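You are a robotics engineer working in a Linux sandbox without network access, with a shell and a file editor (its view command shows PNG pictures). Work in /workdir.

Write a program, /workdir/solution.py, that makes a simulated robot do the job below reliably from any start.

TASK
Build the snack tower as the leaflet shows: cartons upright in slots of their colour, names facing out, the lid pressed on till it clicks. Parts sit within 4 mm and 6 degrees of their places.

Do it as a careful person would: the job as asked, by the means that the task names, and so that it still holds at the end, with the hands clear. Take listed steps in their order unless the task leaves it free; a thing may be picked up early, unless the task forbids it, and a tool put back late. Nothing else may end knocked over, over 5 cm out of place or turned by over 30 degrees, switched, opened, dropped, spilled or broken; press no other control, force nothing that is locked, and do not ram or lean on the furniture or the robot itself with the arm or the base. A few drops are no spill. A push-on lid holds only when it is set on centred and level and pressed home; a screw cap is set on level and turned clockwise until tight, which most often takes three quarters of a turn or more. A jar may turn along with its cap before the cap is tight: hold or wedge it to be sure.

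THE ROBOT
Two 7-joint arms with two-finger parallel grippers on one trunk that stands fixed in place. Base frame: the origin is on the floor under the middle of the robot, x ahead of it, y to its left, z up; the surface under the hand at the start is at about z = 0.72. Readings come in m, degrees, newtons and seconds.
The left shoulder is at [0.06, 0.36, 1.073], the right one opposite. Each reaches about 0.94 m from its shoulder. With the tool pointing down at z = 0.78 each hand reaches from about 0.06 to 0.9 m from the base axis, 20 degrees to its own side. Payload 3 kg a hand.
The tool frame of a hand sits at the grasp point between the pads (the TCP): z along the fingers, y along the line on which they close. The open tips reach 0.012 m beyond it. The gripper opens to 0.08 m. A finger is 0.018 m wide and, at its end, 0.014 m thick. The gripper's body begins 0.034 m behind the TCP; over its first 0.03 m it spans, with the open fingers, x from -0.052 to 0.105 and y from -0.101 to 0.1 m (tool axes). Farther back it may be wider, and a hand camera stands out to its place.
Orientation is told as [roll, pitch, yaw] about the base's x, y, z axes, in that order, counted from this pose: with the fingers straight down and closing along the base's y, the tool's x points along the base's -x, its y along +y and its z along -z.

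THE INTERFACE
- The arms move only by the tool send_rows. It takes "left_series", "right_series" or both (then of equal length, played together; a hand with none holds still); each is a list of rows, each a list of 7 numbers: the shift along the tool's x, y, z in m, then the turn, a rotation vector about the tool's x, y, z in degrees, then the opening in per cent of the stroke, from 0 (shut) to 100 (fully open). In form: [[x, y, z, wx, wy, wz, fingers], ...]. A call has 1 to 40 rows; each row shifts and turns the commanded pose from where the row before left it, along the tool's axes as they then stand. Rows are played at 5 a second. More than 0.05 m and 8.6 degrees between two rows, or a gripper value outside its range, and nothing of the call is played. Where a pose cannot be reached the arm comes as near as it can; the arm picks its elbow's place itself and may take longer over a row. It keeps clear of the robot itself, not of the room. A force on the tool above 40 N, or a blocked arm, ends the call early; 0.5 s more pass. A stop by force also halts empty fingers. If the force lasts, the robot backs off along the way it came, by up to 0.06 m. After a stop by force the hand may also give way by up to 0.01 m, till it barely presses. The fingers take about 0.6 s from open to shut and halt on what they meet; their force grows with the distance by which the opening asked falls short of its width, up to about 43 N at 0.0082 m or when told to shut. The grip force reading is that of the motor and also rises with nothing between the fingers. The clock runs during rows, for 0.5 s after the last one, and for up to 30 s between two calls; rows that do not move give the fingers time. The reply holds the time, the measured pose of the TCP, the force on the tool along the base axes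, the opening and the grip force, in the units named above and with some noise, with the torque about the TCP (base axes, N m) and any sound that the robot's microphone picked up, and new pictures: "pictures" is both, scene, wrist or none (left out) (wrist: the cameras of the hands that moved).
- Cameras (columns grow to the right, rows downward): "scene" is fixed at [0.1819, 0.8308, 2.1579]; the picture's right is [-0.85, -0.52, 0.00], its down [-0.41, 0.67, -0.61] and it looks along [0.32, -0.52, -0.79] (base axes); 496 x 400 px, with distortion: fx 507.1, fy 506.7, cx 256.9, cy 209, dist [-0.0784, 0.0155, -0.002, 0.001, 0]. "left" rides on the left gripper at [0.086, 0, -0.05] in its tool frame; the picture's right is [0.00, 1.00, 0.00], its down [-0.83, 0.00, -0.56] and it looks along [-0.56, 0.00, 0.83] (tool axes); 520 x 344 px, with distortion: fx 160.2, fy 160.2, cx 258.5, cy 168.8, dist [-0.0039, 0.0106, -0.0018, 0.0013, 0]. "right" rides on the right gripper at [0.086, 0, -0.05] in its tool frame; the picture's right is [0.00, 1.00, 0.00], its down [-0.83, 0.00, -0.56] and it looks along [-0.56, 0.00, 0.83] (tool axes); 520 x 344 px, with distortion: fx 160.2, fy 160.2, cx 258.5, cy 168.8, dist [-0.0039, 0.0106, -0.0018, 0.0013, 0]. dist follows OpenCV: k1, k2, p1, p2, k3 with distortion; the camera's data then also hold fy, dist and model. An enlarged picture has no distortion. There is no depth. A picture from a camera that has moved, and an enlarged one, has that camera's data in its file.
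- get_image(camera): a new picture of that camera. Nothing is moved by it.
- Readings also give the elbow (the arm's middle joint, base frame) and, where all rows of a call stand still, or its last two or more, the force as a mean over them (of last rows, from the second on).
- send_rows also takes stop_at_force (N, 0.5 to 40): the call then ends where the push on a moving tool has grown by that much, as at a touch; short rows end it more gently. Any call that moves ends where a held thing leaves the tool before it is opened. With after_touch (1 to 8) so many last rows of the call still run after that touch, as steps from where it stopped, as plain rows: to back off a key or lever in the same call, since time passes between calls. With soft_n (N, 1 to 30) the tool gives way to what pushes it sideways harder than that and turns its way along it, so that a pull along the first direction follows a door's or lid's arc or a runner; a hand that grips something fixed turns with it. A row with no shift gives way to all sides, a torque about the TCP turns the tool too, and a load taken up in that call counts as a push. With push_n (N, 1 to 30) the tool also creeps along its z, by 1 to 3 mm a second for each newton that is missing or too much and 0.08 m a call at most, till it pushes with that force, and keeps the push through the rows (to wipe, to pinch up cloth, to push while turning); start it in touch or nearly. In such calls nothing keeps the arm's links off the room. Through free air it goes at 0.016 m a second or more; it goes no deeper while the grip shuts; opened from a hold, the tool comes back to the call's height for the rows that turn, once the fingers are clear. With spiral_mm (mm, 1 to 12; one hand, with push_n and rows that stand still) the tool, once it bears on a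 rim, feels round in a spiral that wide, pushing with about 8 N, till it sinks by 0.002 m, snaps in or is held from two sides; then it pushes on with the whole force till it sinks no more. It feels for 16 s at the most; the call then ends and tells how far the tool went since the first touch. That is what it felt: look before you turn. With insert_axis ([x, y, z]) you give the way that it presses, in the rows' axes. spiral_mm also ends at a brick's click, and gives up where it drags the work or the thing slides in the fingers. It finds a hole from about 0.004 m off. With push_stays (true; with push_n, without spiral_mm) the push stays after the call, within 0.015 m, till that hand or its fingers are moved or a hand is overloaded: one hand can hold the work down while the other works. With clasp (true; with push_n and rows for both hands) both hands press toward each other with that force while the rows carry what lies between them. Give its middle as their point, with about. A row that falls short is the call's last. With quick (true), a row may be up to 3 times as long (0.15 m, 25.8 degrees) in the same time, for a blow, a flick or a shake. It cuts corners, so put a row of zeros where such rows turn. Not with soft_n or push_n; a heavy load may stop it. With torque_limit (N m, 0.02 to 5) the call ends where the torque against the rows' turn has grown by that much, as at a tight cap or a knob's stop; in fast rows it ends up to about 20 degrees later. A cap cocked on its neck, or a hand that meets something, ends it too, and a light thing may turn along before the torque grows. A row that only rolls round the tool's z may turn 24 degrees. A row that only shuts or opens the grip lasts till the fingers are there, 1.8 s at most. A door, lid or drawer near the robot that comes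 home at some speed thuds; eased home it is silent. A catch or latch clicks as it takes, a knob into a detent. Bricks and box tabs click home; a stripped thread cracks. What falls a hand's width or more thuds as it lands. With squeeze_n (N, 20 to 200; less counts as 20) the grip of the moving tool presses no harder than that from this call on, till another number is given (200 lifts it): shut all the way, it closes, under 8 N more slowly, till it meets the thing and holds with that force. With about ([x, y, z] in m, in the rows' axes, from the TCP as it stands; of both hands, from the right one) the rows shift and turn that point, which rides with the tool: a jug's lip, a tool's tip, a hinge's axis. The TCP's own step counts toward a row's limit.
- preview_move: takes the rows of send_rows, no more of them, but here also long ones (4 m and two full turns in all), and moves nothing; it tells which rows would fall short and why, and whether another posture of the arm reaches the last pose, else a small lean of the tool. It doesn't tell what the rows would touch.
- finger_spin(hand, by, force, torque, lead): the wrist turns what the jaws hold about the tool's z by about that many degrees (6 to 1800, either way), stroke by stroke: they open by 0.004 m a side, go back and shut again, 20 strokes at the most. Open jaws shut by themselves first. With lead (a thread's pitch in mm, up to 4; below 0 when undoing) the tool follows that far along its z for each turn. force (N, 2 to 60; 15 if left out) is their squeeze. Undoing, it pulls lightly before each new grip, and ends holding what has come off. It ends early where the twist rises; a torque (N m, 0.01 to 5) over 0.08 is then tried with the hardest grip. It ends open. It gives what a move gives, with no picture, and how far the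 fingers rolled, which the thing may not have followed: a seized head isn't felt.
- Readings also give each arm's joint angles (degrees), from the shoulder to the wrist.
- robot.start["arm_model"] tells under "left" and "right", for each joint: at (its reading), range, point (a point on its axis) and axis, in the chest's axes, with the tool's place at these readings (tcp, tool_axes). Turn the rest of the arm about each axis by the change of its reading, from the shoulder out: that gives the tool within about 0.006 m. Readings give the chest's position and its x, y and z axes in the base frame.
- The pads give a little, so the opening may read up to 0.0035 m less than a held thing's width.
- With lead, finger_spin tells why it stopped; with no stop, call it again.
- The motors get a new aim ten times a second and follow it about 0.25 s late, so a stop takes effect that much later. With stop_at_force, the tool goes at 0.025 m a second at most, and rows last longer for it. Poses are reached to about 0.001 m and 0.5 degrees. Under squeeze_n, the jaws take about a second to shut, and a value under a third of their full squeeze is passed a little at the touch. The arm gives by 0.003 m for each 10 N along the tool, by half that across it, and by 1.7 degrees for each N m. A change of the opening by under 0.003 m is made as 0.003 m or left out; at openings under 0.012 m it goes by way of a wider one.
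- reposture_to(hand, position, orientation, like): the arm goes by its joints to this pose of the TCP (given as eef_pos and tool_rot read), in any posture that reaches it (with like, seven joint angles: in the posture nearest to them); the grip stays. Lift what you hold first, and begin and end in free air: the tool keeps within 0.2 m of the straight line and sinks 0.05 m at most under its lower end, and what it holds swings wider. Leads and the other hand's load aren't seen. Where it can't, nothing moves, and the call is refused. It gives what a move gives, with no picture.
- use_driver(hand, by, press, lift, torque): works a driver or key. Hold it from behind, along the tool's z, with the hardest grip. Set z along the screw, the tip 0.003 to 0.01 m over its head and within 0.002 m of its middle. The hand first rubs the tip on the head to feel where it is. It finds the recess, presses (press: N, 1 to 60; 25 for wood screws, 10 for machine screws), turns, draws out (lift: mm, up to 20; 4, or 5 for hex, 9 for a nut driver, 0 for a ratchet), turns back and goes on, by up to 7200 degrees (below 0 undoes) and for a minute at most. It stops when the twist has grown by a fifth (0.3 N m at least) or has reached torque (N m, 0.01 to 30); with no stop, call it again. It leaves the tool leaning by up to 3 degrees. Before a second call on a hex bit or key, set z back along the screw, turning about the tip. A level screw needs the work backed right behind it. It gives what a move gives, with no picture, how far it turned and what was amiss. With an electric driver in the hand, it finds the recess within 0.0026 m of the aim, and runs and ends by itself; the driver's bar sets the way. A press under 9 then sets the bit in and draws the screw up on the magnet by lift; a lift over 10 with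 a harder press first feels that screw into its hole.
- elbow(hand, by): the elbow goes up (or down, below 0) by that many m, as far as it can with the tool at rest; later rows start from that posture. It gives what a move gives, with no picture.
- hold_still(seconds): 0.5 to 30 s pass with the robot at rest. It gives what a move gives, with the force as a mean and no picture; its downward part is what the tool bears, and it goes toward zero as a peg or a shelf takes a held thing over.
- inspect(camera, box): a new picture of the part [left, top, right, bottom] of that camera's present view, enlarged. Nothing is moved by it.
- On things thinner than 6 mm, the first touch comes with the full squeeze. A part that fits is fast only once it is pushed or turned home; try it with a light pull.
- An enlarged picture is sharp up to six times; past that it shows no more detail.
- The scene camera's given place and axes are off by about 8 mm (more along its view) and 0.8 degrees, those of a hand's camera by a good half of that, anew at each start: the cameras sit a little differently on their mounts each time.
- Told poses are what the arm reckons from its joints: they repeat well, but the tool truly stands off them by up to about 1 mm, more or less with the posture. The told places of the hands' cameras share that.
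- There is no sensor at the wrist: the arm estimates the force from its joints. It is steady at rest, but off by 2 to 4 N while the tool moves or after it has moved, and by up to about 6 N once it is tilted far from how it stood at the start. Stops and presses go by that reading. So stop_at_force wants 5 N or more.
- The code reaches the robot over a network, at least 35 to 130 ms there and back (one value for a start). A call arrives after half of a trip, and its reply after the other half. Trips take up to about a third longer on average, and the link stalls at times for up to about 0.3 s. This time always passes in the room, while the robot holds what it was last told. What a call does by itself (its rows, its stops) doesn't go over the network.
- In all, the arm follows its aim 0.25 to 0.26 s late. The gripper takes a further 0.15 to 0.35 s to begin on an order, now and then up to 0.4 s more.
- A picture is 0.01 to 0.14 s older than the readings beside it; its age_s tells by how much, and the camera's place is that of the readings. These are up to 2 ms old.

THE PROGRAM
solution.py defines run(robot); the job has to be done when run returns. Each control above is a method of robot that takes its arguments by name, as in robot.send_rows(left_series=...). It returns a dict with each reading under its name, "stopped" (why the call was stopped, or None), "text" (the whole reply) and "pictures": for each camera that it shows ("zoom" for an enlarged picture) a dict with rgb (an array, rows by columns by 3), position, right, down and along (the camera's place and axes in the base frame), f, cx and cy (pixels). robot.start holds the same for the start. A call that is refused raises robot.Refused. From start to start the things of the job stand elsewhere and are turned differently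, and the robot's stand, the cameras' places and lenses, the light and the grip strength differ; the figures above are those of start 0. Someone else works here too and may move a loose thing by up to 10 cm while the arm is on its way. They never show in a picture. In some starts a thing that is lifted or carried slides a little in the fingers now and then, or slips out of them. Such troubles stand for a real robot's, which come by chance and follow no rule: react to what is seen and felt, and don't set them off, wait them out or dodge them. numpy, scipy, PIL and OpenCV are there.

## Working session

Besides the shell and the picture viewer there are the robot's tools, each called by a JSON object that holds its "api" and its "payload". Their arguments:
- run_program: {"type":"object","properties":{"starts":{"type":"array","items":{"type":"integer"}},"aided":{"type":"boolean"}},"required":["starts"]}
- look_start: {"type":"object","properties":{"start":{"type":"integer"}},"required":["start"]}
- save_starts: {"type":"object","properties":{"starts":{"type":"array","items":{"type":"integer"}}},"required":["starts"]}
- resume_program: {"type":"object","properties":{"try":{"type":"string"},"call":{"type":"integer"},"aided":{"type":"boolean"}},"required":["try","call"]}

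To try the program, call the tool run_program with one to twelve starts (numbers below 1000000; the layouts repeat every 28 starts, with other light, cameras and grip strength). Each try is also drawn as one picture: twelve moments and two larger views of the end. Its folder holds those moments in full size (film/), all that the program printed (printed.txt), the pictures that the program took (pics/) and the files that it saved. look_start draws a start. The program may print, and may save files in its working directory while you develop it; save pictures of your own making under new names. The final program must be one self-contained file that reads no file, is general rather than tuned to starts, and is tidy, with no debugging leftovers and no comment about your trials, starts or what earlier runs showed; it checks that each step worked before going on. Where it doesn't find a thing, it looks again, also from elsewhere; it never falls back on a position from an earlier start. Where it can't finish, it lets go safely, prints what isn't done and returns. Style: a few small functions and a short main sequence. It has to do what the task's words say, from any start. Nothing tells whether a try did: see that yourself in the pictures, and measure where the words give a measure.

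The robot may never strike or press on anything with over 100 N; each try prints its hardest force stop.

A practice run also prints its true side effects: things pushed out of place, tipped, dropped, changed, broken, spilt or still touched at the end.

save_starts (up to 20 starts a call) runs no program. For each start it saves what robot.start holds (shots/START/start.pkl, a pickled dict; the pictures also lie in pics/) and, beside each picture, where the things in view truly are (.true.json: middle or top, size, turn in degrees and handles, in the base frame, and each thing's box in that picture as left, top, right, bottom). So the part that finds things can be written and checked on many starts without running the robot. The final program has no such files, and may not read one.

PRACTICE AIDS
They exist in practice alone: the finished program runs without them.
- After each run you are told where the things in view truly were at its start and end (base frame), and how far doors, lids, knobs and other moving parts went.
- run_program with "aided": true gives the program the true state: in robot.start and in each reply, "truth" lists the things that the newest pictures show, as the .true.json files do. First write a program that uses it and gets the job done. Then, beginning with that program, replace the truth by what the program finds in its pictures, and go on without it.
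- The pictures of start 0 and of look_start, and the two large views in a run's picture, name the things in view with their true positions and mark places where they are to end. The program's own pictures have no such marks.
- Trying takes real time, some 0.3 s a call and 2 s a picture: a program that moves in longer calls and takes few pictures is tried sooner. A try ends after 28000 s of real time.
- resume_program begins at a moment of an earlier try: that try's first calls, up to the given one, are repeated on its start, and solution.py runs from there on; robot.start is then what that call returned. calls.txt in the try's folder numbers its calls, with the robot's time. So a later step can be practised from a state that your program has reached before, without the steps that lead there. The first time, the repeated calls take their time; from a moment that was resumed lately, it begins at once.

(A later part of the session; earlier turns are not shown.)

```bash
cd /workdir && cat src/50_plan.py
```

```text
# ---------------------------------------------------------------- planning

PICK_PLAY, RELEASE_PLAY = 0.011, 0.006  # how much wider than the part the fingers open
FRAIL = 0.045  # across this much a carton may crack at a second squeeze
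DETOUR = 5.0  # the cost of setting a part down on the way
ORDER = ["large tier", *STEPS]
TIER_RIM = np.vstack([ring(0.092, 0.01)[::2, 0], [(x, -0.111, 0.01) for x in np.linspace(-0.028, 0.028, 5)]])
Move = namedtuple("Move", "cost part grip end seat", defaults=[None] * 4)
NO_MOVE = Move(np.inf)


def grip_table(rows):
    return np.rec.array([(side, *row) for side in SIDES.values() for row in rows],
                        [("side", int), ("hold", float, (4, 4)), ("width", float), ("cost", float)])


@cache
def grips(kind):
    """Ways to hold a standing part squarely: the arm's side, the tool's pose in the part's frame, ..."""
    height, widths, most = GRIPS[kind]
    return grip_table([(frame(z=height, yaw=turn, pitch=tilt) @ DOWN, width, (tilt / 22) ** 2)
                       for turn, width in widths.items() for tilt in range(-most, most + 1, 10)])


@cache
def skew_grips(kind):
    """Ways to take a box by its corners: good for lifting it out of a tight place, not for putting it in."""
    width, depth, _, _ = SHAPES[kind][0]
    rows = [(frame(x=shift, z=GRIPS[kind][0], yaw=turn + skew, pitch=tilt) @ DOWN,
             abs(frame(yaw=turn + skew)[:2, 1]) @ [width, depth],
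             2 + (tilt / 35) ** 2 + (skew / 20) ** 2 + 60 * abs(shift))
            for turn, skew, tilt in product(range(0, 360, 90), range(-30, 31, 5), range(-55, 56, 5))
            for shift in ((0,) if turn % 180 or width == depth else (-0.01, 0, 0.01))]
    return grip_table([row for row in rows if kind not in CARTONS or row[1] < FRAIL or np.isclose(row[1], width)])


@cache
def lying_grips(kind):
    """Ways to take a fallen box: from above or leaning over one end, with the fingertips clear of the table."""
    width, depth, _, height = SHAPES[kind][0]
    leans = [*product([height - 0.012], range(35, 106, 10)), *product([height / 2], range(70, 111, 10)),
             *product([0.012], range(75, 146, 10))]
    return grip_table([(frame(z=along, yaw=turn) @ frame(x=side * out, pitch=side * tilt) @ DOWN, between,
                        2 * (along < height - 0.012) + 60 * out)
                       for turn, (between, across) in zip(range(0, 360, 90), [(depth, width), (width, depth)] * 2)
                       for out in {max(0.0165 - across / 2, 0), max(0.0165 - across / 2, across / 2 - 0.008)}
                       for side in (-1, 1) for along, tilt in leans])


@cache
def stick_grips():
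    """Ways to pinch the fallen topper's stick just under the card, with a corner of the fingertips."""
    leans = [*product([0.041], [0.009], range(35, 91, 5)), *product([0.032], [-0.009], range(95, 146, 5))]
    return grip_table([(frame(z=along, yaw=turn, pitch=side * tilt) @ frame(x=side * corner, z=0.012) @ DOWN, 0.0044, 0)
                       for turn, side, (along, corner, tilt) in product((90, 270), (-1, 1), leans)])


def presses(part):
    """Ways to hold the shut fingertips just over a lying box."""
    height = SHAPES[part.kind][0][3]
    spots = apply(part.pose, np.outer((0.016, height / 2, height - 0.016), UP))
    return grip_table([(inv(part.pose) @ frame(x, y, 2 * z - TABLE + 0.003, yaw, tilt)
                        @ frame(x=-0.009 * np.sign(tilt), z=0.012) @ DOWN, 0.0, (tilt / 25) ** 2)
                       for (x, y, z), yaw, tilt in product(spots, range(0, 360, 15), range(-50, 51, 10))])


def grips_for(part, skew=False):
    if part.fallen():
        return stick_grips() if part.kind == "topper" else lying_grips(part.kind)
    return (skew_grips if skew else grips)(part.kind)


def best_move(part, ends, solids, seat=None, extra=0, skew=False):
    """The cheapest way to bring the part to one of the end poses."""
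    ways = grips_for(part, skew)
    take = efforts(ways, [part.pose], PICK_PLAY, solids)[0]
    best = np.argsort(take)[:max(np.isfinite(take).sum(), 1)][:16 if skew else 120]
    costs = take[best] + efforts(ways[best], ends, RELEASE_PLAY, solids) + np.reshape(extra, (-1, 1))
    end, way = np.unravel_index(costs.argmin(), costs.shape)
    return Move(costs.min(), part, ways[best[way]], ends[end], seat)


def cheapest(moves):
    return min(moves, key=lambda move: move.cost, default=NO_MOVE)


def alike(kind, pose):
    """The poses in which a part fills a seat equally well."""
    count = SYMMETRY.get(kind, 1)
    return [pose @ frame(yaw=360 * i / count) for i in range(count)]


def tower(base):
    """The parts of the finished tower on a large tier at this pose."""
    parts = [Part("large tier", base)]
    for kind, (holder, seats, _) in STEPS.items():
        under = next(part for part in parts if part.kind == holder)
        parts += [Part(kind, under.pose @ seat) for seat in seats]
    return parts


class Scene:
    """What stands where, and the moves that lead from there to the tower."""

    def __init__(self, parts):
        self.parts = parts
        self.ground = cv2.convexHull(np.float32([part.pose[:2, 3] for part in parts if part.kind in ORDER]))

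    def solids(self, *but):
        return solids_of(self.parts, *but) + [(frame(), (4, 4, 0, TABLE - 0.002))]

    def one(self, kind):
        return next(part for part in self.parts if part.kind == kind)

    def loose(self, kinds=STEPS):
        return [part for part in self.parts if part.kind in kinds and part.seat is None]

    def fallen(self):
        return [part for part in self.loose(BOXES) if part.fallen()]

    def built(self):
        return [part for part in self.parts if part.seat is not None or part.kind == "large tier"]

    def shift(self, part, pose):
        """Notes a part's new pose; the parts of the tower go together."""
        change = pose @ inv(part.pose)
        for moved in self.built() if part in self.built() else [part]:
            moved.pose = change @ moved.pose

    def open_seats(self, kind):
        holder, seats, _ = STEPS[kind]
        taken = [part.seat for part in self.parts if part.kind == kind]
        return {i: self.one(holder).pose @ seat for i, seat in enumerate(seats) if i not in taken}

    def outlook(self, kind, base, *but):
        """The solids as they will stand when this kind's time comes, and each grip's cost at each of its seats."""
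        earlier, plan = ORDER[:ORDER.index(kind)], tower(base)
        solids = (self.solids(*but, *[part for part in self.parts if part.kind in [*earlier, kind]])
                  + solids_of(part for part in plan if part.kind in earlier))
        seats = [part for part in plan if part.kind == kind]
        return solids, np.array([efforts(grips(kind), alike(kind, seat.pose), RELEASE_PLAY,
                                         solids + solids_of(seats, seat)).min(0) for seat in seats])

    def onward(self, kind, poses, base):
        """For each pose of a loose part, the cost of going from there into each seat when its time comes."""
        solids, give = self.outlook(kind, base)
        return (efforts(grips(kind), poses, PICK_PLAY, solids)[:, None] + give).min(-1)

    def free_places(self, part, keep_clear, radius):
        """A few poses among the parts on the table with room for this one and the fingers."""
        cells = AREA[::5, ::5].reshape(-1, 3)
        cells = cells[[cv2.pointPolygonTest(self.ground, tuple(cell[:2]), True) > -0.01 for cell in cells]]
        room = distance(cells + 0.015 * UP, solids_of(self.parts, part) + keep_clear) - radius
        worth = np.minimum(room, 0.05) - 0.05 * np.linalg.norm(cells - part.pose[:3, 3], axis=1)
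        spots = []
        for i in np.argsort(-worth):
            if room[i] > 0.012 and len(spots) < 12 and all(np.linalg.norm(cells[i] - s) > 0.05 for s in spots):
                spots.append(cells[i])
        return [frame(*spot, yaw) for spot in spots for yaw in range(0, 360, 120 if part.kind in ROUND else 30)]

    def aside(self, part, seat=None, base=None, keep_clear=()):
        """The move to a free place from which the part can later go into the seat, or into any."""
        base = self.one("large tier").pose if base is None else base
        ends = self.free_places(part, [(base, (0.24, None, 0, 1)), *keep_clear], SHAPES[part.kind][0][0] / 2)
        if not ends or part.kind == "topper" or part.fallen() and not part.read:
            return NO_MOVE
        later = self.onward(part.kind, ends, base)
        later = np.minimum(later, 2 * DETOUR).mean(1) / 2 if seat is None else later[:, seat]
        return cheapest(best_move(part, ends, self.solids(part), None, later, skew)
                        for skew in {False, part.kind in BOXES})

    def turn_round(self, part, goals=None):
        """The move that lays a fallen part down where it is easier to stand up, on the table or at these goals."""
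        places = self.free_places(part, [], 0.045 if part.kind in BOXES else CARD)
        ways, solids = grips_for(part), self.solids(part)
        ends = [laid(part.kind, place, turn + flip, top) for place in places
                for turn, _, top in rests(part.kind) for flip in (0, 180)]
        if not ends:
            return NO_MOVE
        ways = ways[ways.cost < 1]
        later = efforts(ways, ends, PICK_PLAY, solids) + efforts(ways, goals or places, PICK_PLAY, solids).min(0)
        return best_move(part, ends, solids, None, later.min(1))

    def drag(self, part):
        """The move that draws a lying box over the table, under the fingertips, to where it can be gripped."""
        if abs(part.pose[2, 2]) > 0.1:
            return NO_MOVE
        ways, solids, rim = presses(part), self.solids(part), outline(part)[0][:, 0]
        start = efforts(ways, [part.pose], 0, solids)[0]
        easiest, moves = np.argsort(start)[:40], []
        for heading in range(0, 360, 15):
            path = np.array([frame(*far * frame(yaw=heading)[:3, 0]) @ part.pose for far in np.arange(7) * 0.02])
            gaps = distance(apply(path, rim), solids_of(self.parts, part)).min(1)
            inside = [cv2.pointPolygonTest(self.ground, tuple(pose[:2, 3]), True) for pose in path]
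            free = (gaps >= min(gaps[0], 0.004)) & (np.array(inside) >= min(inside[0], -0.03))
            path = path[np.logical_and.accumulate(free)]
            costs = np.maximum.accumulate(efforts(ways[easiest], path, 0, solids))
            costs += efforts(grips_for(part), path, PICK_PLAY, solids).min(1, keepdims=True)
            moves += [Move(cost.min(), part, ways[easiest[cost.argmin()]], end) for cost, end in zip(costs, path)][1:]
        return cheapest(moves)

    def unblock(self, part, seat=None):
        """The move that sets a neighbour aside, to free a grip of the part where it is, or in the seat at this pose."""
        pose, play = (part.pose, PICK_PLAY) if seat is None else (seat, RELEASE_PLAY)
        near = [other for other in self.loose(ORDER[:-1]) if other is not part and apart(other.pose, pose)[0] < 0.25]
        costs = np.array([efforts(grips_for(part), [pose], play, self.solids(part, *near) + extra)[0]
                          for extra in [[], *map(Part.solids, near)]])
        guilty = costs[1:] > costs[0] + 3
        room = [(upright(pose @ frame(z=0.04), TABLE), (0.24, None, 0, 1))]
        moves = [self.aside(other, keep_clear=room) if hinders.any() else NO_MOVE
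                 for other, hinders in zip(near, guilty)]
        prices = DETOUR + np.minimum([move.cost for move in moves], 6 * DETOUR)
        way = np.where(guilty.any(0), costs[0] + prices @ guilty, np.inf).argmin()
        move = cheapest(move for move, hinders in zip(moves, guilty[:, way]) if hinders)
        return move._replace(cost=move.cost + DETOUR)

    def stand_up(self, part):
        """The move to make now for a fallen box."""
        move, turn = self.aside(part), self.turn_round(part)
        move = cheapest([move, turn._replace(cost=turn.cost + DETOUR / 2)])
        if move.cost > 3 * DETOUR:
            drag = self.drag(part)
            move = cheapest([move, self.unblock(part), drag._replace(cost=drag.cost + 2 * DETOUR)])
        return move

    def next_move(self, kind):
        """The move to make now for this step: into a seat if it can be, else one that prepares it."""
        parts, seats = self.loose([kind]), self.open_seats(kind)
        extra = (0, 3) if kind == "topper" and not parts[0].fallen() else 0  # best keep its front toward the robot
        direct = {(part, i): best_move(part, alike(kind, seat), self.solids(part), i, extra)
                  for part in parts for i, seat in seats.items()}
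        pairs = min((list(zip(order, seats)) for order in permutations(parts)),
                    key=lambda pairs: sum(min(direct[pair].cost, DETOUR + 2) for pair in pairs))
        move = cheapest(direct[pair] for pair in pairs)
        if move.cost > DETOUR:
            detour = cheapest(self.turn_round(part, alike(kind, seats[i])) if part.fallen() else self.aside(part, i)
                              for part, i in pairs)
            if detour.cost > DETOUR:
                detour = cheapest([detour, *(self.unblock(part, at) for part, i in pairs for at in (None, seats[i]))])
            move = move if move.cost < detour.cost + DETOUR / 2 else detour
        return move

    def rescue(self, kind):
        """The move for a part of a later step that the growing tower would shut in, if there is one."""
        base = self.one("large tier").pose
        for part in self.loose(ORDER[ORDER.index(kind) + 1:]):
            if apart(part.pose, base)[0] < 0.22:
                now, later = [efforts(grips(part.kind), [part.pose], PICK_PLAY, solids).min()
                              for solids in (self.solids(part), self.outlook(part.kind, base, *self.loose())[0])]
                if later > max(now + 1, DETOUR - 1) and (move := self.aside(part)).cost < 2 * DETOUR:
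                    return move
        return None

    def hardship(self, base, bound=np.inf):
        """The cost of the hardest seat of a tower on a large tier at this pose."""
        worst = 0
        for kind in ("green", "purple", "topper", "yellow", "column"):
            solids, give = self.outlook(kind, base, *self.loose())
            if kind == "topper":
                give = (give + efforts(grips(kind), [self.one(kind).pose], PICK_PLAY, solids)) / 2
            worst = max(worst, 2 * give.min(1).max())
            if worst >= bound:
                break
        return worst

    def tier_move(self):
        """The slide of the large tier that brings all seats in reach, if one is needed, and what is in its way."""
        tier = self.one("large tier")
        best, in_way, options = Move(self.hardship(tier.pose)), [], []
        for x, y, turn in product(np.arange(-6, 1) * 0.015, np.arange(-2, 3) * 0.02, range(-60, 61, 20)):
            cost = 2.5 + np.hypot(x, y) / 0.05 + abs(turn) / 60
            if cost < best.cost:
                path = np.array([frame(t * x, t * y) @ tier.pose @ frame(yaw=t * turn) for t in (0.35, 0.7, 1)])
                hit = [part for part in self.parts if part is not tier and apart(part.pose, path[-1])[0] < 0.36
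                       and distance(apply(path, TIER_RIM), part.solids()).min() < 0.006]
                if all(part.kind in ORDER[:-1] for part in hit):
                    options.append((cost + 2 * len(hit), path[-1], hit))
        for cost, end, hit in sorted(options, key=lambda option: option[0]):
            if cost + 0.5 < best.cost and (cost := cost + self.hardship(end, best.cost - cost)) < best.cost:
                move = best_move(tier, [end], self.solids(tier, *hit))
                if cost + move.cost / 2 < best.cost:
                    best, in_way = move._replace(cost=cost + move.cost / 2), hit
        return best, in_way
```

```bash
cd /workdir && cat src/60_job.py
```

```text
# ---------------------------------------------------------------- the job

HOVER = 0.045
SURE = 0.68  # a box whose outline shows less well in a survey may be lying or leaning
OVERVIEW = [(0.52, 0.28, 0), (0.6, 0.06, 0), (0.75, 0.08, -150), (0.8, 0.3, -180)]  # x, y, yaw of the left hand
SHIFTS = 0, 0.08, -0.08  # how far to the side of these places the hands look in each round
ANYTHING = [(frame(), (4, 4, 0, 0.99))]  # the space in which things on the table may be
IN_HAND = np.array([0.002, 0.001, 0.004, 0.01, 0.06, 0.03])  # how far a round part may have moved in the fingers
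SUNK = np.array([0.0003, 0.001, 0.005, 0.01, 0.005, 0.03])  # a box or the topper shows either that it sank
SWUNG = np.array([0.002, 0.001, 0.0005, 0.01, 0.04, 0.03])  # or, once a touch has told its height, that it swung
PIVOTED = np.array([0.003, 0.002, 0.003, 0.03, 0.15, 0.03])  # one that lay may hang askew
IN_SEAT = np.array([0.002, 0.002, 0.0005, 0.02, 0.02, 0.08])
TRIES = [(0, 0), (0, 0), (0.002, 0), (-0.002, 0), (0, 0.002), (0, -0.002), (0.004, 0), (-0.004, 0)]  # y: along the grip


class Job:
    def __init__(self, robot):
        self.arms = {side: Arm(robot, name) for name, side in SIDES.items()}
        self.scene, self.missing, self.moves = None, [], 0
        self.doubted = []  # places where a part seemed to be missing

    def solids(self, *but):
        return self.scene.solids(*but) if self.scene else ANYTHING

    def call_up(self, side):
        """The arm of that side, with the other one out of its way."""
        other = self.arms[-side]
        if apart(other.aim, other.home)[0] > 0.02:
            other.travel(other.home, self.solids())
        return self.arms[side]

    # ------------------------------------------------------------ looking

    def overview(self, shift):
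        views = []
        for side in sorted(self.arms, key=lambda side: -apart(self.arms[side].aim, self.arms[side].home)[0]):
            arm = self.call_up(side)
            if arm.aim[2, 3] < 0.99:
                arm.travel(within_reach(side, [raised(arm.aim, 0.99 - arm.aim[2, 3])])[0], self.solids())
            arm.opening = 0.08
            for x, y, yaw in OVERVIEW:
                arm.travel(frame(x - abs(shift) / 2, side * (y + shift), 1.04, side * yaw) @ DOWN, ANYTHING)
                views.append(arm.look())
            arm.grey = table_grey(views[-len(OVERVIEW):]) if arm.grey is None else arm.grey
        return views

    def calibrate(self, views):
        """Finds the large tier, and by it how the cameras truly sit."""
        arms = list(self.arms.values())
        for tier, _ in candidates(views, "large tier", 5, [], *MARKS["large tier"][1:]):
            fit(views, tier, [], scope=0.012, arms=arms)
            if fit(views, tier, [], scope=0.008, arms=arms) > 0.5:
                return tier
            for arm in arms:
                arm.mount = np.eye(4)
        return None

    def first_survey(self):
        views, missing = [], ["large tier"]
        for shift in SHIFTS:
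            views = views[-2 * len(OVERVIEW):] + self.overview(shift)
            if tier := self.calibrate(views):
                parts = [tier]
                if not (missing := complete(views, parts, SURE) and complete(views, parts)):
                    break
        else:
            raise Stuck("not found: " + ", ".join(missing))
        self.scene = Scene(parts)
        parts.append(Part("stand", raised(self.scene.one("topper").pose, -0.006)))
        for side in (views[-1].arm.side, -views[-1].arm.side):
            arm = self.call_up(side)
            for yaw in (-140, -60, 20):
                pose = frame(*tier.pose[:2, 3], 0.94, side * yaw) @ DOWN @ frame(x=-0.03)
                pose = within_reach(side, [pose], 0.01)[0]
                if clearance(side, pose[None], arm.balls(), self.solids())[0] > 0.02:
                    arm.travel(pose, self.solids())
                    views.append(arm.look())
        share = fit(views, tier, solids_of(parts, tier), arms=list(self.arms.values()))
        face_bow(views, tier, solids_of(parts, tier))
        if share < 0.6 or self.update(views):
            self.survey()

    def update(self, views):
        """Measures every part anew, and searches for those that have left their places; names the missing."""
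        scene, parts, tier = self.scene, self.scene.parts, self.scene.one("large tier")
        if not self.confirm(views, tier):
            if not (found := find(views, tier.kind, 1, [])):
                return [tier.kind]
            face_bow(views, found[0], solids_of(scene.loose()))
            scene.shift(tier, found[0].pose)
        parts[:] = [part for part in parts if part.kind not in STEPS or (
            self.confirm(views, part, SURE) if part.seat is None else not self.likeness(views, part)[0] < 0.3)]
        for kind in complete(views, parts, SURE):
            if kind in BOXES:
                parts += find_fallen(views, kind, solids_of(parts), scene.ground)
            elif kind == "topper":
                parts += find_fallen_topper(views, solids_of(parts))
        missing = complete(views, parts)
        for part in scene.loose():
            if part.kind == "topper" and not part.fallen():
                scene.one("stand").pose = upright(part.pose, TABLE)
            if part.kind in CARTONS and not part.fallen():
                read_print(views, part, solids_of(parts))
        return missing

    def survey(self):
        """Looks from more and more places till all parts are found, or fallen ones that may hide the rest."""
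        views = []
        for shift in SHIFTS:
            views = views[-2 * len(OVERVIEW):] + self.overview(shift)
            self.missing = self.update(views)
            if not self.missing or self.scene.fallen() and "topper" not in self.missing:
                return
        raise Stuck("not found: " + ", ".join(self.missing))

    def likeness(self, views, part, slack=ON_TABLE, scope=0.003):
        """How well the views bear out the part about where it was, and the pose that they show."""
        twin = copy(part)
        return match(views, twin, solids_of(self.scene.parts, part), slack, scope), twin.pose

    def confirm(self, views, part, least=0.5):
        """Whether the part is still about where it was; if so, its pose is refined."""
        share, pose = self.likeness(views, part, LEANING if part.kind == "topper" else ON_TABLE)
        if part.kind in CARTONS and not part.fallen() and share < 0.85:
            others = solids_of(self.scene.parts, part)  # its long edges also fit where it has moved along them
            twins = (Part(part.kind, pose @ frame(x=x / 100)) for x in (-3, -2, -1, 1, 2, 3))
            if any(match(views, twin, others) > share + 0.12 for twin in twins):
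                return False
        if share > max(least, 0.55):
            self.scene.shift(part, pose)
        return not share <= least

    def doubt(self, part):
        """Raises Surprise for a part that a view missed, unless a survey has since found it in that very place."""
        if all(apart(part.pose, place)[0] > 0.005 for place in self.doubted):
            self.doubted.append(part.pose)
            raise Surprise(f"the {part.kind} is not where it was")

    def check_around(self, view, *but):
        """Looks whether the parts near the hand are still where they were."""
        for part in self.scene.loose(ORDER[:-1]):
            if part not in but and apart(part.pose, view.told)[0] < 0.33:
                if self.likeness([view], part, ON_TABLE / 5, 0.002)[0] < 0.25:
                    self.doubt(part)

    def vantage(self, arm, poses, points, otherwise):
        """Of the poses that the arm can take, the first from which it sees most of the points."""
        poses, solids = np.array(poses), self.solids(arm.load)
        poses = poses[np.isfinite(strain(arm.side, poses)) & (clearance(arm.side, poses, arm.balls(), solids) > 0.012)]
        seen = []
        for pose in poses:
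            load = Part(arm.load.kind, pose @ inv(arm.hold)).solids() if arm.load else []
            seen.append(arm.view_from(pose).shows(points, solids + load).mean())
        return next((pose for pose, share in zip(poses, seen) if share >= 0.8 * max(seen)), otherwise)

    def looks_at(self, arm, part, pose, from_sides=False):
        """The view of the part from this pose, or else, as always for the flat topper, views from both sides of it."""
        views = []
        for aside in (0.045, -0.045) if from_sides or part.kind == "topper" else ():
            poses = [raised(pose, rise) @ frame(y=aside) for rise in (0, 0.03, 0.06)]
            arm.travel(self.vantage(arm, poses, apply(part.pose, 0.11 * UP[None]), pose), self.solids())
            views.append(arm.look())
        arm.travel(pose, self.solids())
        return views or [arm.look()]

    def study(self, part):
        """Reads a carton's print from close by; tells whether that worked."""
        width, depth, _, height = SHAPES[part.kind][0]
        spots = np.array(list(product((-0.3 * width, 0.3 * width), [-depth / 2], (0.25 * height, 0.6 * height))))
        for pose in sorted((part.pose, part.pose @ frame(yaw=180)), key=lambda pose: pose[2, 1]) * 2:
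            face = apply(pose, spots)
            front = frame(*face.mean(0)[:2], TABLE, np.degrees(np.arctan2(-pose[0, 1], pose[1, 1])))
            poses = [front @ frame(x, -out, z, 90 + yaw) @ DOWN for z in (0.14, 0.18, 0.24)
                     for out in (0.03, 0.08, -0.04) for x in (0, -0.05, 0.05) for yaw in (0, 50, -50, 180)]
            arm = self.call_up(1 if part.pose[1, 3] > -0.05 else -1)
            arm.travel(self.vantage(arm, poses, face, arm.aim), self.solids())
            view = arm.look(face.mean(0))
            if not self.confirm([view], part):
                self.doubt(part)
            if read_print([view], part, self.solids()):
                return True
        return False

    # ------------------------------------------------------------ handling

    def reach_for(self, move):
        """Comes over the part, measures it once more and goes down around it."""
        arm, part = self.call_up(move.grip.side), move.part
        arm.opening = move.grip.width + PICK_PLAY if move.grip.width else 0
        hover = raised(part.pose @ move.grip.hold, HOVER)
        views = self.looks_at(arm, part, hover)
        if not (self.confirm(views, part) or self.confirm(views + self.looks_at(arm, part, hover, True), part)):
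            self.doubt(part)
        self.check_around(views[-1], part)
        goal = part.pose @ move.grip.hold
        arm.slide(raised(goal, HOVER))
        if not arm.slide(goal, 0.005, stop_at_force=8):
            arm.slide(raised(arm.aim, HOVER))
            raise Surprise(f"the hand met something on its way to the {part.kind}")
        return arm

    def slide_tier(self, move):
        """Spreads the fingers in the large tier's socket and draws it over the table."""
        arm, tier = self.reach_for(move), move.part
        arm.fingers(0.012, squeeze_n=200)
        arm.slide(move.end @ move.grip.hold, 0.005, stop_at_force=25)
        arm.fingers(0)
        tier.pose = upright(arm.pose() @ inv(move.grip.hold), TABLE)
        arm.slide(raised(arm.aim, 0.09))
        if not fit([arm.look()], tier, solids_of(self.scene.parts, tier), scope=0.007) > 0.6:
            raise Surprise("the large tier did not follow")

    def drag(self, move):
        """Presses the shut fingertips on a lying box and draws it over the table."""
        arm, part = self.reach_for(move), move.part
        arm.slide(raised(arm.aim, -0.01), 0.001, stop_at_force=5)
        arm.slide(raised(arm.aim, -0.0015))
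        start = arm.aim
        arm.slide(frame(*(move.end - part.pose)[:2, 3]) @ start, 0.005, stop_at_force=15)
        part.pose = frame(*(arm.aim - start)[:2, 3]) @ part.pose
        arm.slide(raised(arm.aim, HOVER), 0.01)
        if not self.confirm([arm.look()], part):
            raise Surprise(f"the {part.kind} did not follow")

    def take(self, move):
        arm, part, hold = self.reach_for(move), move.part, move.grip.hold
        if part.kind == "topper" and part.fallen():  # its stick is so thin that the fingertips feel for the table
            arm.slide(raised(arm.aim, -0.01), 0.001, stop_at_force=5)
            hold = inv(part.pose) @ arm.pose()
        arm.grasp(part.kind, move.grip.width)
        if part.kind in BOXES and arm.gap() < move.grip.width - 0.003:  # the fingers have turned it square
            hold = frame(*hold[:3, 3], -wrap(yaw_of(hold @ DOWN), 90)) @ frame(*-hold[:3, 3]) @ hold
        arm.load, arm.hold, arm.way_back = part, hold, move._replace(end=part.pose)
        part.read &= not (part.kind in CARTONS and part.fallen())
        if not arm.holds():
            raise Surprise(f"the fingers missed the {part.kind}")
        return arm

    def measure_load(self, arm, slack=SUNK):
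        """Looks how the part sits in the fingers."""
        part = arm.load
        slack = PIVOTED if part.fallen() else IN_HAND if part.kind in ROUND else slack
        view = arm.look()
        if not arm.holds():
            raise Surprise(f"the {part.kind} slipped out")
        pivot, give = upright(arm.pose() @ DOWN, arm.pose()[2, 3]), 0.001 * (part.kind in CARTONS)
        if fit([view], part, solids_of(self.scene.parts, part), slack, 0.005, pivot, give=give) > 0.55:
            arm.hold = inv(part.pose) @ arm.pose()
        part.pose = arm.pose() @ inv(arm.hold)
        return view

    def put_down(self, arm, move, wary=True):
        """Sets the part on the table."""
        part, goal = move.part, move.end @ move.grip.hold
        arm.travel(raised(goal, 0.03), self.solids(part))
        view = self.measure_load(arm)
        if wary:
            self.check_around(view, part)
        end = move.end if part.fallen() else upright(goal @ inv(arm.hold), move.end[2, 3])
        arm.slide(raised(end @ arm.hold, 0.025))
        arm.slide(raised(end @ arm.hold, -0.0005), 0.004, stop_at_force=6)
        self.let_go(arm, move.grip.width + PICK_PLAY)
        part.pose = end
        if not self.confirm([arm.look()], part) and wary:
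            self.doubt(part)

    def bring(self, arm, move):
        """Carries the part over its seat, and measures both."""
        part = move.part
        holder, depth = self.scene.one(STEPS[part.kind][0]), STEPS[part.kind][2]
        pose = raised(move.end @ arm.hold, SHAPES[part.kind][0][3] + 0.008 if part.kind in BOXES else depth + 0.035)
        if part.kind in ROUND:  # they hide what is under them
            poses = [frame(yaw=turn) @ frame(x=out) @ frame(yaw=-turn) @ raised(pose, rise) for out in (0, 0.09, 0.13)
                     for rise in (0, 0.03) for turn in range(0, 360, 30) if out or not turn]
            pose = self.vantage(arm, poses, apply(holder.pose, outline(holder)[0][:, 0]), pose)
        arm.travel(pose, self.solids(part))
        if not self.confirm([self.measure_load(arm)], holder, 0.35):
            self.doubt(holder)

    def insert(self, arm, holder, seat, depth):
        """Lowers the part into its seat by feel; returns how much it stops short."""
        part = arm.load
        goal = holder.pose @ seat @ arm.hold
        arm.travel(raised(goal, max(arm.aim[2, 3] - goal[2, 3], depth + 0.008)), self.solids(part))
        arm.slide(raised(goal, depth + 0.015), 0.005, stop_at_force=8)
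        view = self.measure_load(arm)
        hold = arm.hold
        for x, y in TRIES:
            if part.kind == "topper":
                self.confirm([view], holder)
            goal = holder.pose @ seat @ arm.hold
            goal = frame(*frame(yaw=yaw_of(goal @ DOWN))[:2, :2] @ (x, y)) @ goal
            arm.slide(raised(goal, depth + 0.005), 0.005, stop_at_force=8)
            arm.slide(raised(goal, {"lid": 0.001, "topper": -0.002}.get(part.kind, 0)), 0.003, stop_at_force=6)
            short = arm.pose()[2, 3] - goal[2, 3]
            if short < max(depth - 0.005, 0.0045):
                return short
            early = short - depth + 0.0015
            arm.hold = hold = raised(hold, early - np.clip(early, -0.002, 0.002))
            arm.slide(raised(arm.aim, 0.02))
            view = self.measure_load(arm, SWUNG)
        raise Surprise(f"the {part.kind} did not go in")

    def press(self, arm, goal):
        """Presses the lid harder and harder till it clicks."""
        rest, arm.heard = arm.force(), ""
        for depth in np.arange(0, 0.016, 0.001):
            arm.play([raised(goal, -depth)] * 2)
            if "snap" in arm.heard or arm.force() - rest > 31:
                break
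        arm.slide(goal)
        if "snap" not in arm.heard:
            raise Stuck("the lid did not click")

    def put_in(self, arm, move):
        """Sets the part into its seat in the tower, and looks whether it sits right."""
        part, grip = move.part, move.grip
        holder_kind, seats, depth = STEPS[part.kind]
        holder = self.scene.one(holder_kind)
        seat = inv(holder.pose) @ move.end
        self.bring(arm, move)
        short = self.insert(arm, holder, seat, depth)
        if not arm.holds():
            raise Surprise(f"the {part.kind} slipped out")
        if part.kind == "lid":
            self.press(arm, holder.pose @ seat @ arm.hold)
        elif short > 0.002:  # it sticks half way: let it sink by itself, and set it straight
            arm.fingers(grip.width + RELEASE_PLAY)
            arm.slide(holder.pose @ seat @ grip.hold, 0.004, stop_at_force=6)
            arm.grasp(part.kind, grip.width)
        self.let_go(arm, grip.width + RELEASE_PLAY)
        part.pose, part.seat = holder.pose @ seats[move.seat], move.seat
        share, pose = self.likeness(self.looks_at(arm, part, arm.aim), part, IN_SEAT)
        off, angle = apart(part.pose, pose)
        if share < 0.4 or off > 0.004 or angle > 6:
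            raise Surprise(f"the {part.kind} does not sit right")

    def let_go(self, arm, opening):
        part, arm.load = arm.load, None
        part.pose = arm.pose() @ inv(arm.hold)
        arm.fingers(opening)
        if part.kind == "topper":  # its card may be right over the fingertips
            arm.slide(arm.aim @ frame(z=-0.02), 0.005)
        arm.slide(raised(arm.aim, HOVER), 0.01)

    def carry_out(self, move):
        self.moves += 1
        if move.cost == np.inf or self.moves > 50:
            raise Stuck("no way to move the next part")
        if not move.grip.width:
            self.drag(move)
        elif move.seat is None:
            self.put_down(self.take(move), move)
        else:
            self.put_in(self.take(move), move)

    def empty_hands(self):
        """Stands what a hand still holds back where it came from."""
        for arm in self.arms.values():
            if arm.load:
                arm.play([arm.aim] * 3)  # fingers that have lost their part need a moment to shut
                if arm.holds():
                    self.put_down(arm, arm.way_back, wary=False)
            arm.load = None

    # ------------------------------------------------------------ the steps

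    def stand_up(self):
        while fallen := self.scene.fallen():
            for part in fallen:
                if not part.read:
                    self.study(part)
            self.carry_out(cheapest(map(self.scene.stand_up, fallen)))
        if self.missing:
            raise Surprise("still missing: " + ", ".join(self.missing))

    def place_tier(self):
        move, in_way = self.scene.tier_move()
        for part in in_way:
            self.carry_out(self.scene.aside(part, None, move.end, move.part.solids()))
        if move.part:
            self.slide_tier(move)

    def fill(self, kind):
        while self.scene.open_seats(kind):
            if not all(part.read or self.study(part) for part in self.scene.loose([kind])):
                raise Surprise(f"the print on a {kind} carton can't be read")
            self.carry_out(self.scene.rescue(kind) or self.scene.next_move(kind))

    def build(self):
        """Takes the leaflet's steps; after a surprise it looks at everything anew and goes on."""
        for attempt in range(15):
            try:
                if attempt:
                    self.empty_hands()
                    self.survey()
                self.stand_up()
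                if len(self.scene.built()) == 1:
                    self.place_tier()
                for kind in STEPS:
                    self.fill(kind)
                return
            except Surprise as surprise:
                print("Looking again:", surprise)
        raise Stuck("too much went wrong")

    def withdraw(self):
        """Lets go of what the hands hold and takes them clear of the table."""
        for _ in range(3):
            with suppress(Surprise):
                self.empty_hands()
                for arm in self.arms.values():
                    arm.travel(arm.home, self.solids())
                return

    def undone(self):
        seated = [part.kind for part in self.scene.built()] if self.scene else []
        return [kind for kind, (_, seats, _) in STEPS.items() if seated.count(kind) < len(seats)]


def run(robot):
    job = Job(robot)
    try:
        job.first_survey()
        job.build()
    except (Stuck, Surprise, robot.Refused) as reason:
        print("Stopped:", reason)
    job.withdraw()
    print("Not in place: " + ", ".join(job.undone()) if job.undone() else "The tower is built.")
```

```bash
cd /workdir && cat src/40_arm.py; cat dev/t_topple.py; cat dev/trace.py
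```

```text
# ---------------------------------------------------------------- moving


class Surprise(Exception):
    """Things are not as they were last seen."""


class Stuck(Exception):
    """The job can't go on."""


def glide(side, start, end, step=0.03, turn=7.5):
    """Poses from start to end; the hand turns the way round that its last joint allows."""
    yaws = [yaw_of(pose @ DOWN) for pose in (start, end)]
    leans = [Rotation.from_matrix((pose @ DOWN @ frame(yaw=-yaw))[:3, :3]).as_rotvec()
             for pose, yaw in zip((start, end), yaws)]
    spin = side * (posture(side, end)[4] - posture(side, start)[4])
    spin += wrap(yaws[1] - yaws[0] - spin)
    shift, lean = end[:3, 3] - start[:3, 3], leans[1] - leans[0]
    angle = np.hypot(spin, np.degrees(np.linalg.norm(lean)))
    count = int(max(np.linalg.norm(shift) / step, angle / turn)) + 1
    return [nudge(np.r_[start[:3, 3] + t * shift, leans[0] + t * lean]) @ frame(yaw=yaws[0] + t * spin) @ DOWN
            for t in np.arange(1, count + 1) / count]


def within_reach(side, poses, spare=0.0):
    """The poses, drawn toward the shoulder where they lie too far out."""
    poses = np.array(poses)
    for _ in range(3):
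        inward = unit([0.06, 0.36 * side] - poses[:, :2, 3])
        poses[:, :2, 3] += inward * np.maximum(spare - posture(side, poses)[2], 0)[:, None]
    return poses


def route(side, start, end, balls, solids):
    """Up, across and down, at the least height that keeps the hand and its load clear."""
    lowest, best = max(start[2, 3], end[2, 3]), (-np.inf, None)
    for height in np.arange(lowest, max(lowest, 1.16) + 0.001, 0.02):
        tops = [raised(pose, height - pose[2, 3]) for pose in (start, end)]
        way = within_reach(side, [tops[0], *glide(side, *tops, 0.008, 3)])
        gaps, steps = clearance(side, way, balls, solids), 0.002 * np.arange(len(way))
        ends = np.maximum(gaps[[0, -1]], 0.004) - 0.003
        spare = (gaps - np.minimum(np.minimum(ends[0] + steps, ends[1] + steps[::-1]), 0.02)).min()
        if spare > best[0] + 0.002 or spare >= 0:
            best = spare, tops
        if spare >= 0:
            break
    corners = [start, *best[1], end]
    legs = [glide(side, a, b) for a, b in zip(corners, corners[1:]) if not np.allclose(a, b, atol=1e-4)]
    return [*within_reach(side, [start] + [pose for leg in legs for pose in leg + leg[-1:]])[1:-1], end]


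class Arm:
    def __init__(self, robot, name):
        self.robot, self.name, self.side = robot, name, SIDES[name]
        self.reply, self.heard = robot.start, ""
        self.aim, self.opening = self.pose(), self.gap()
        self.first_pose = self.aim
        self.mount = np.eye(4)  # how the camera truly sits against its told place
        self.grey = None  # how it shows the table
        self.load, self.hold = None, None  # the part in the fingers, and the tool's pose in that part's frame
        self.way_back = None  # the move that would return it
        self.home = frame(0.45, 0.52 * self.side, 1.11) @ DOWN

    def pose(self):
        roll, pitch, yaw = self.reply[self.name + "_tool_rot"]
        return frame(*self.reply[self.name + "_eef_pos"], yaw, pitch, roll) @ DOWN

    def gap(self):
        return self.reply[self.name + "_finger_gap"]

    def force(self):
        return self.reply[self.name + "_ft_force"][2]

    def holds(self):
        return self.gap() - self.opening > 0.0006

    def play(self, poses, **options):
        """Sends the tool through the poses; tells whether it got through without a stop."""
        rows = []
        for a, b in zip([self.aim, *poses], poses):
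            step = inv(a) @ b
            turn = Rotation.from_matrix(step[:3, :3]).as_rotvec(degrees=True)
            rows.append(np.r_[step[:3, 3], turn, np.clip(self.opening / 0.0008, 0, 100)].tolist())
        for first in range(0, len(rows), 40):
            self.reply = self.robot.send_rows(**{self.name + "_series": rows[first:first + 40]}, **options)
            self.heard += self.reply.get("heard") or ""
            if self.reply["stopped"]:
                self.aim = self.pose()
                return False
        off = change_of(inv(poses[-1]) @ self.pose())
        self.aim = poses[-1] @ nudge(off * (1 if np.linalg.norm(off[:3]) > 0.002 else 0.25))
        return True

    def slide(self, end, step=0.02, **options):
        """A straight move."""
        return self.play(glide(self.side, self.aim, end, step, step * 350) + [end], **options)

    def fingers(self, opening, **options):
        self.opening = opening
        self.play([self.aim], **options)

    def grasp(self, kind, width):
        """Shuts the fingers on a part; on a carton only so far that it stays whole, and step by step if held askew."""
        if kind not in CARTONS:
            return self.fingers(0, squeeze_n=200)
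        square = max(size for size in SHAPES[kind][0][:2] if size < width + 0.0005)
        for size in np.arange(square, width + 0.002, 0.003)[::-1]:
            self.fingers(size - 0.0045, squeeze_n=20)
            if self.gap() - self.opening > 0.0013:
                break

    def travel(self, end, solids):
        """Goes to the pose clear of the solids, and arrives with the elbow up, where the arm is truest."""
        if not self.play(route(self.side, self.aim, end, self.balls(), solids)):
            raise Surprise(self.reply["stopped"])
        if apart(self.aim, end)[0] > 0.025:
            self.reply = self.robot.reposture_to(
                hand=self.name, position=self.home[:3, 3].tolist(), orientation=[0, 0, 0],
                like=list(self.robot.start[self.name + "_joint angles"]))
            self.aim = self.pose()
            raise Surprise(f"the {self.name} arm fell short")
        if np.linalg.norm(posture(self.side, end)[1] - self.reply[self.name + "_elbow"]) > 0.06:
            self.reply = self.robot.elbow(hand=self.name, by=0.2)
            self.aim = self.pose()
            self.slide(end)

    def balls(self):
        """Balls that fill the hand and what it carries, in the tool's frame."""
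        balls = hand_balls(max(self.gap(), self.opening))
        if self.load:
            rim = apply(inv(self.hold), outline(self.load)[0][::3, 0])
            balls = np.vstack([balls, np.c_[rim, np.full(len(rim), 0.004)]])
        return balls

    def look(self, at=None):
        """The camera's whole view, or an enlarged part of it around a point."""
        box = [0, 0, 520, 344]
        if at is not None:
            u, v = map(int, np.clip(self.view_from(self.pose()).project(at[None])[0], (100, 66), (420, 278)))
            box = [u - 100, v - 66, u + 100, v + 66]
        picture = self.robot.inspect(camera=self.name, box=box)["pictures"]["zoom"]
        if self.load:
            self.load.pose = self.pose() @ inv(self.hold)
        return View(self, picture, self.pose(), self.gap())

    def view_from(self, pose):
        """The view, as far as its geometry goes, that the camera would have with the tool at this pose."""
        picture = dict(self.robot.start["pictures"][self.name])
        first = self.first_pose
        for key in ("right", "down", "along"):
            picture[key] = (pose @ inv(first))[:3, :3] @ picture[key]
        picture["position"] = apply(pose @ inv(first), np.array([picture["position"]]))[0]
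        return View(self, picture, pose, self.gap())


from t_stress import *
T=pickle.load(open('/workdir/dev/topples.pkl','rb'))
def scene(i):
    P=[]
    for k,p,s in T[i][1]: q=Part(k,p);q.seat=s;q.read=True;P.append(q)
    sc=Scene(P);sc.ground=T[i][2];return sc
def stand(sc):
    o=[]
    for n in range(8):
        if not sc.fallen(): return o
        m=cheapest(map(sc.stand_up,sc.fallen()))
        if m.cost==np.inf: return o+['FAIL']
        m.part.pose=m.end;o.append(say(m).replace('ASIDE','LAY' if m.part.fallen() else 'UP')+'w%.0f'%(m.grip.width*1000))
    return o+['FAIL LOOP']
if __name__=='__main__':
    for i in eval(sys.argv[1]):
        sc=scene(i);p=sc.fallen()[0];t=time.time();print(i,T[i][0],p.kind,'flat' if p.pose[2,3]<TABLE+.012 else 'edge',*stand(sc),'(%.0fs)'%(time.time()-t),flush=True)


# ======== development logger
import pickle, time, traceback
_F=open('log.txt','w');_V=[];_T={};_R=[None]
_KIND={'large':'large tier','yellow':'yellow','green':'green','gold':'column','small':'small tier','purple':'purple','round':'lid','pink':'topper'}
def _log(*a): print('%6.1f'%_R[0].clock,*a,file=_F,flush=True)
def _p(P):
    t=np.degrees(np.arccos(np.clip(abs(P[2,2]),0,1)))
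    return '(%.4f %.4f %.4f y%.1f t%.1f)'%(*P[:3,3],yaw_of(P),t)
def _d(a,b):
    s=inv(a)@b;return '[%.1f %.1f %.1f | %.1f %.1f %.1f]'%(*(s[:3,3]*1000),*Rotation.from_matrix(s[:3,:3]).as_rotvec(degrees=True))
class _Robot:
    def __init__(s,r): s.r=r;s.Refused=r.Refused;s.start=r.start;s.clock=0;s.truth=None;s.n=0;s.seen=[];s.pos={n:np.zeros(3) for n in SIDES}
    def __getattr__(s,k):
        def call(**kw):
            r=getattr(s.r,k)(**kw);s.clock=r.get('clock',s.clock);s.n+=1
            s.pos={n:r.get(n+'_eef_pos',s.pos[n]) for n in SIDES}
            if r.get('truth'):
                s.truth=r['truth'];job=_T.get('job')
                for t in s.truth:
                    if t['name'].split()[0] not in _KIND: continue
                    c=np.array(t['centre']);old=[o for n,o in s.seen if n==t['name']]
                    if not old or min(np.linalg.norm(c-o) for o in old)>.004:
                        s.seen.append((t['name'],c))
                        if s.n>18 and c[2]<.79 and min(np.linalg.norm(np.array(r.get(n+'_eef_pos',s.pos[n]))-c) for n in SIDES)>.1 and (c[2]<.765 or t.get('tilt')):
                            _log('MOVED call',s.n,t['name'],t['centre'],t['yaw'],'tilt',t.get('tilt'))
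            if k=='elbow': _log('    elbow',kw['hand'],r[kw['hand']+'_elbow'],r[kw['hand']+'_joint angles'])
            if k=='reposture_to': _log('REPOSTURE',kw['hand'],r['stopped'])
            if k=='send_rows':
                n='left' if 'left_series' in kw else 'right'
                if r[n+'_joint angles'][3]<34: _log('    STRETCHED',n,r[n+'_joint angles'])
                if r['stopped'] or r.get('heard') or abs(np.array(r[n+'_ft_force'])).max()>6: _log('    !call',s.n,n,'stopped:',r['stopped'],'heard:',r.get('heard'),'F',r[n+'_ft_force'],r[n+'_eef_pos'],'gap',r[n+'_finger_gap'])
            return r
        return call
_look=Arm.look
def _look2(self,*a,**k):
    v=_look(self,*a,**k);v.n=len(_V)
    _V.append(dict(arm=self.name,rgb=v.rgb.astype(np.uint8),told=v.told,focal=v.focal,middle=v.middle,tool=self.pose(),gap=self.gap(),mount=self.mount,truth=_R[0].truth,call=_R[0].n,
        parts=[(p.kind,p.pose,p.seat) for p in _T['job'].scene.parts] if _T['job'].scene else []))
    _log('  view',v.n,'call',_R[0].n,self.name,_p(self.pose()@DOWN),'gap',self.gap(),'elb %.0f'%(1000*np.linalg.norm(posture(self.side,self.pose())[1]-self.reply[self.name+'_elbow'])),'aimerr',_d(self.aim,self.pose()));return v
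Arm.look=_look2
def _err(part):
    tr=''
    if _R[0].truth and part.kind in ORDER:
        c=apply(part.pose,np.array([[0,-.009*(part.kind=='large tier'),(SHAPES[part.kind][-1][3] if part.kind!='topper' else .109)/2]]))[0]
        T=[t for t in _R[0].truth if _KIND.get(t['name'].split()[0])==part.kind]
        if T: t=min(T,key=lambda t:np.linalg.norm(t['centre']-c));tr='ERR %s yaw %.0f tilt %s/%.0f'%(((c-t['centre'])*1000).round(1),wrap(yaw_of(part.pose)-t['yaw']),t.get('tilt'),np.degrees(np.arccos(min(1,part.pose[2,2]))))
    return tr
_fit=fit
def fit(views,part,others,*a,**k):
    before=part.pose;r=_fit(views,part,others,*a,**k);who=[f.name for f in traceback.extract_stack(limit=5)[:-1] if f.name not in('match','likeness','<listcomp>')][-1]
    if who in('find_fallen','<genexpr>') or who=='check_around' and not r<.4 or len(views)>3 and r>.65 and who in('find','confirm','update'): return r
    _log('    fit',who,part.kind,'%.2f'%r,_d(before,part.pose),_err(part));return r
_col=coloured
def coloured(views,points,colour,solids):
    r=_col(views,points,colour,solids)
    if r<.6 and len(points)==28 and len(views)<4: _log('    colour',colour,'%.2f'%r,len(views))
    return r
_ff=find_fallen
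def find_fallen(views,kind,*a):
    r=_ff(views,kind,*a);_log('FALLEN',kind,*[_p(p.pose)+_err(p) for p in r]);return r
_ct=contrasts
def contrasts(views,part,*a):
    r=_ct(views,part,*a)
    if len(views)==1: _log('    contrasts',part.kind,r.round(2))
    return r
def _wrap(name):
    f=getattr(Job,name)
    def g(self,*a,**k):
        _T['job']=self;m=[x for x in a if isinstance(x,Move) and x.part]
        _log(name,*(['%s cost %.1f side %d tilt %.0f w%.0f'%(m[0].part.kind,m[0].cost,m[0].grip.side,np.degrees(np.arccos(min(1,-m[0].grip.hold[2,2]))),m[0].grip.width*1000),_p(m[0].part.pose),'->',m[0].seat,_p(m[0].end)] if m and name in('take','slide_tier','drag') else []),'call',_R[0].n)
        try: return f(self,*a,**k)
        except (Surprise,Stuck) as e:
            if not getattr(e,'told',0): e.told=1;_log('RAISED',type(e).__name__,e)
            raise
    setattr(Job,name,g)
for _n in 'first_survey survey take drag slide_tier put_in put_down study stand_up press empty_hands withdraw'.split(): _wrap(_n)
_ml=Job.measure_load
def _ml2(self,arm,*a,**k):
    h=arm.hold;v=_ml(self,arm,*a,**k);part=arm.load;P=arm.pose()@inv(arm.hold)
    _log('    hold change',_d(inv(h),inv(arm.hold)),_err(Part(part.kind,P)));return v
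Job.measure_load=_ml2
_run=run
def run(robot):
    _R[0]=_Robot(robot);t=time.time()
    try: _run(_R[0])
    except Exception: _log(traceback.format_exc());print(traceback.format_exc()[-600:])
    print('real %.0fs cpu %.0fs views %d'%(time.time()-t,time.process_time(),len(_V)))
    for v in _V: v['rgb']=cv2.imencode('.jpg',v['rgb'],[1,97,cv2.IMWRITE_JPEG_SAMPLING_FACTOR,cv2.IMWRITE_JPEG_SAMPLING_FACTOR_444])[1]
    pickle.dump(dict(views=_V,grey={a.name:a.grey for a in _T['job'].arms.values()},mount={a.name:a.mount for a in _T['job'].arms.values()}),open('log.pkl','wb'))
```

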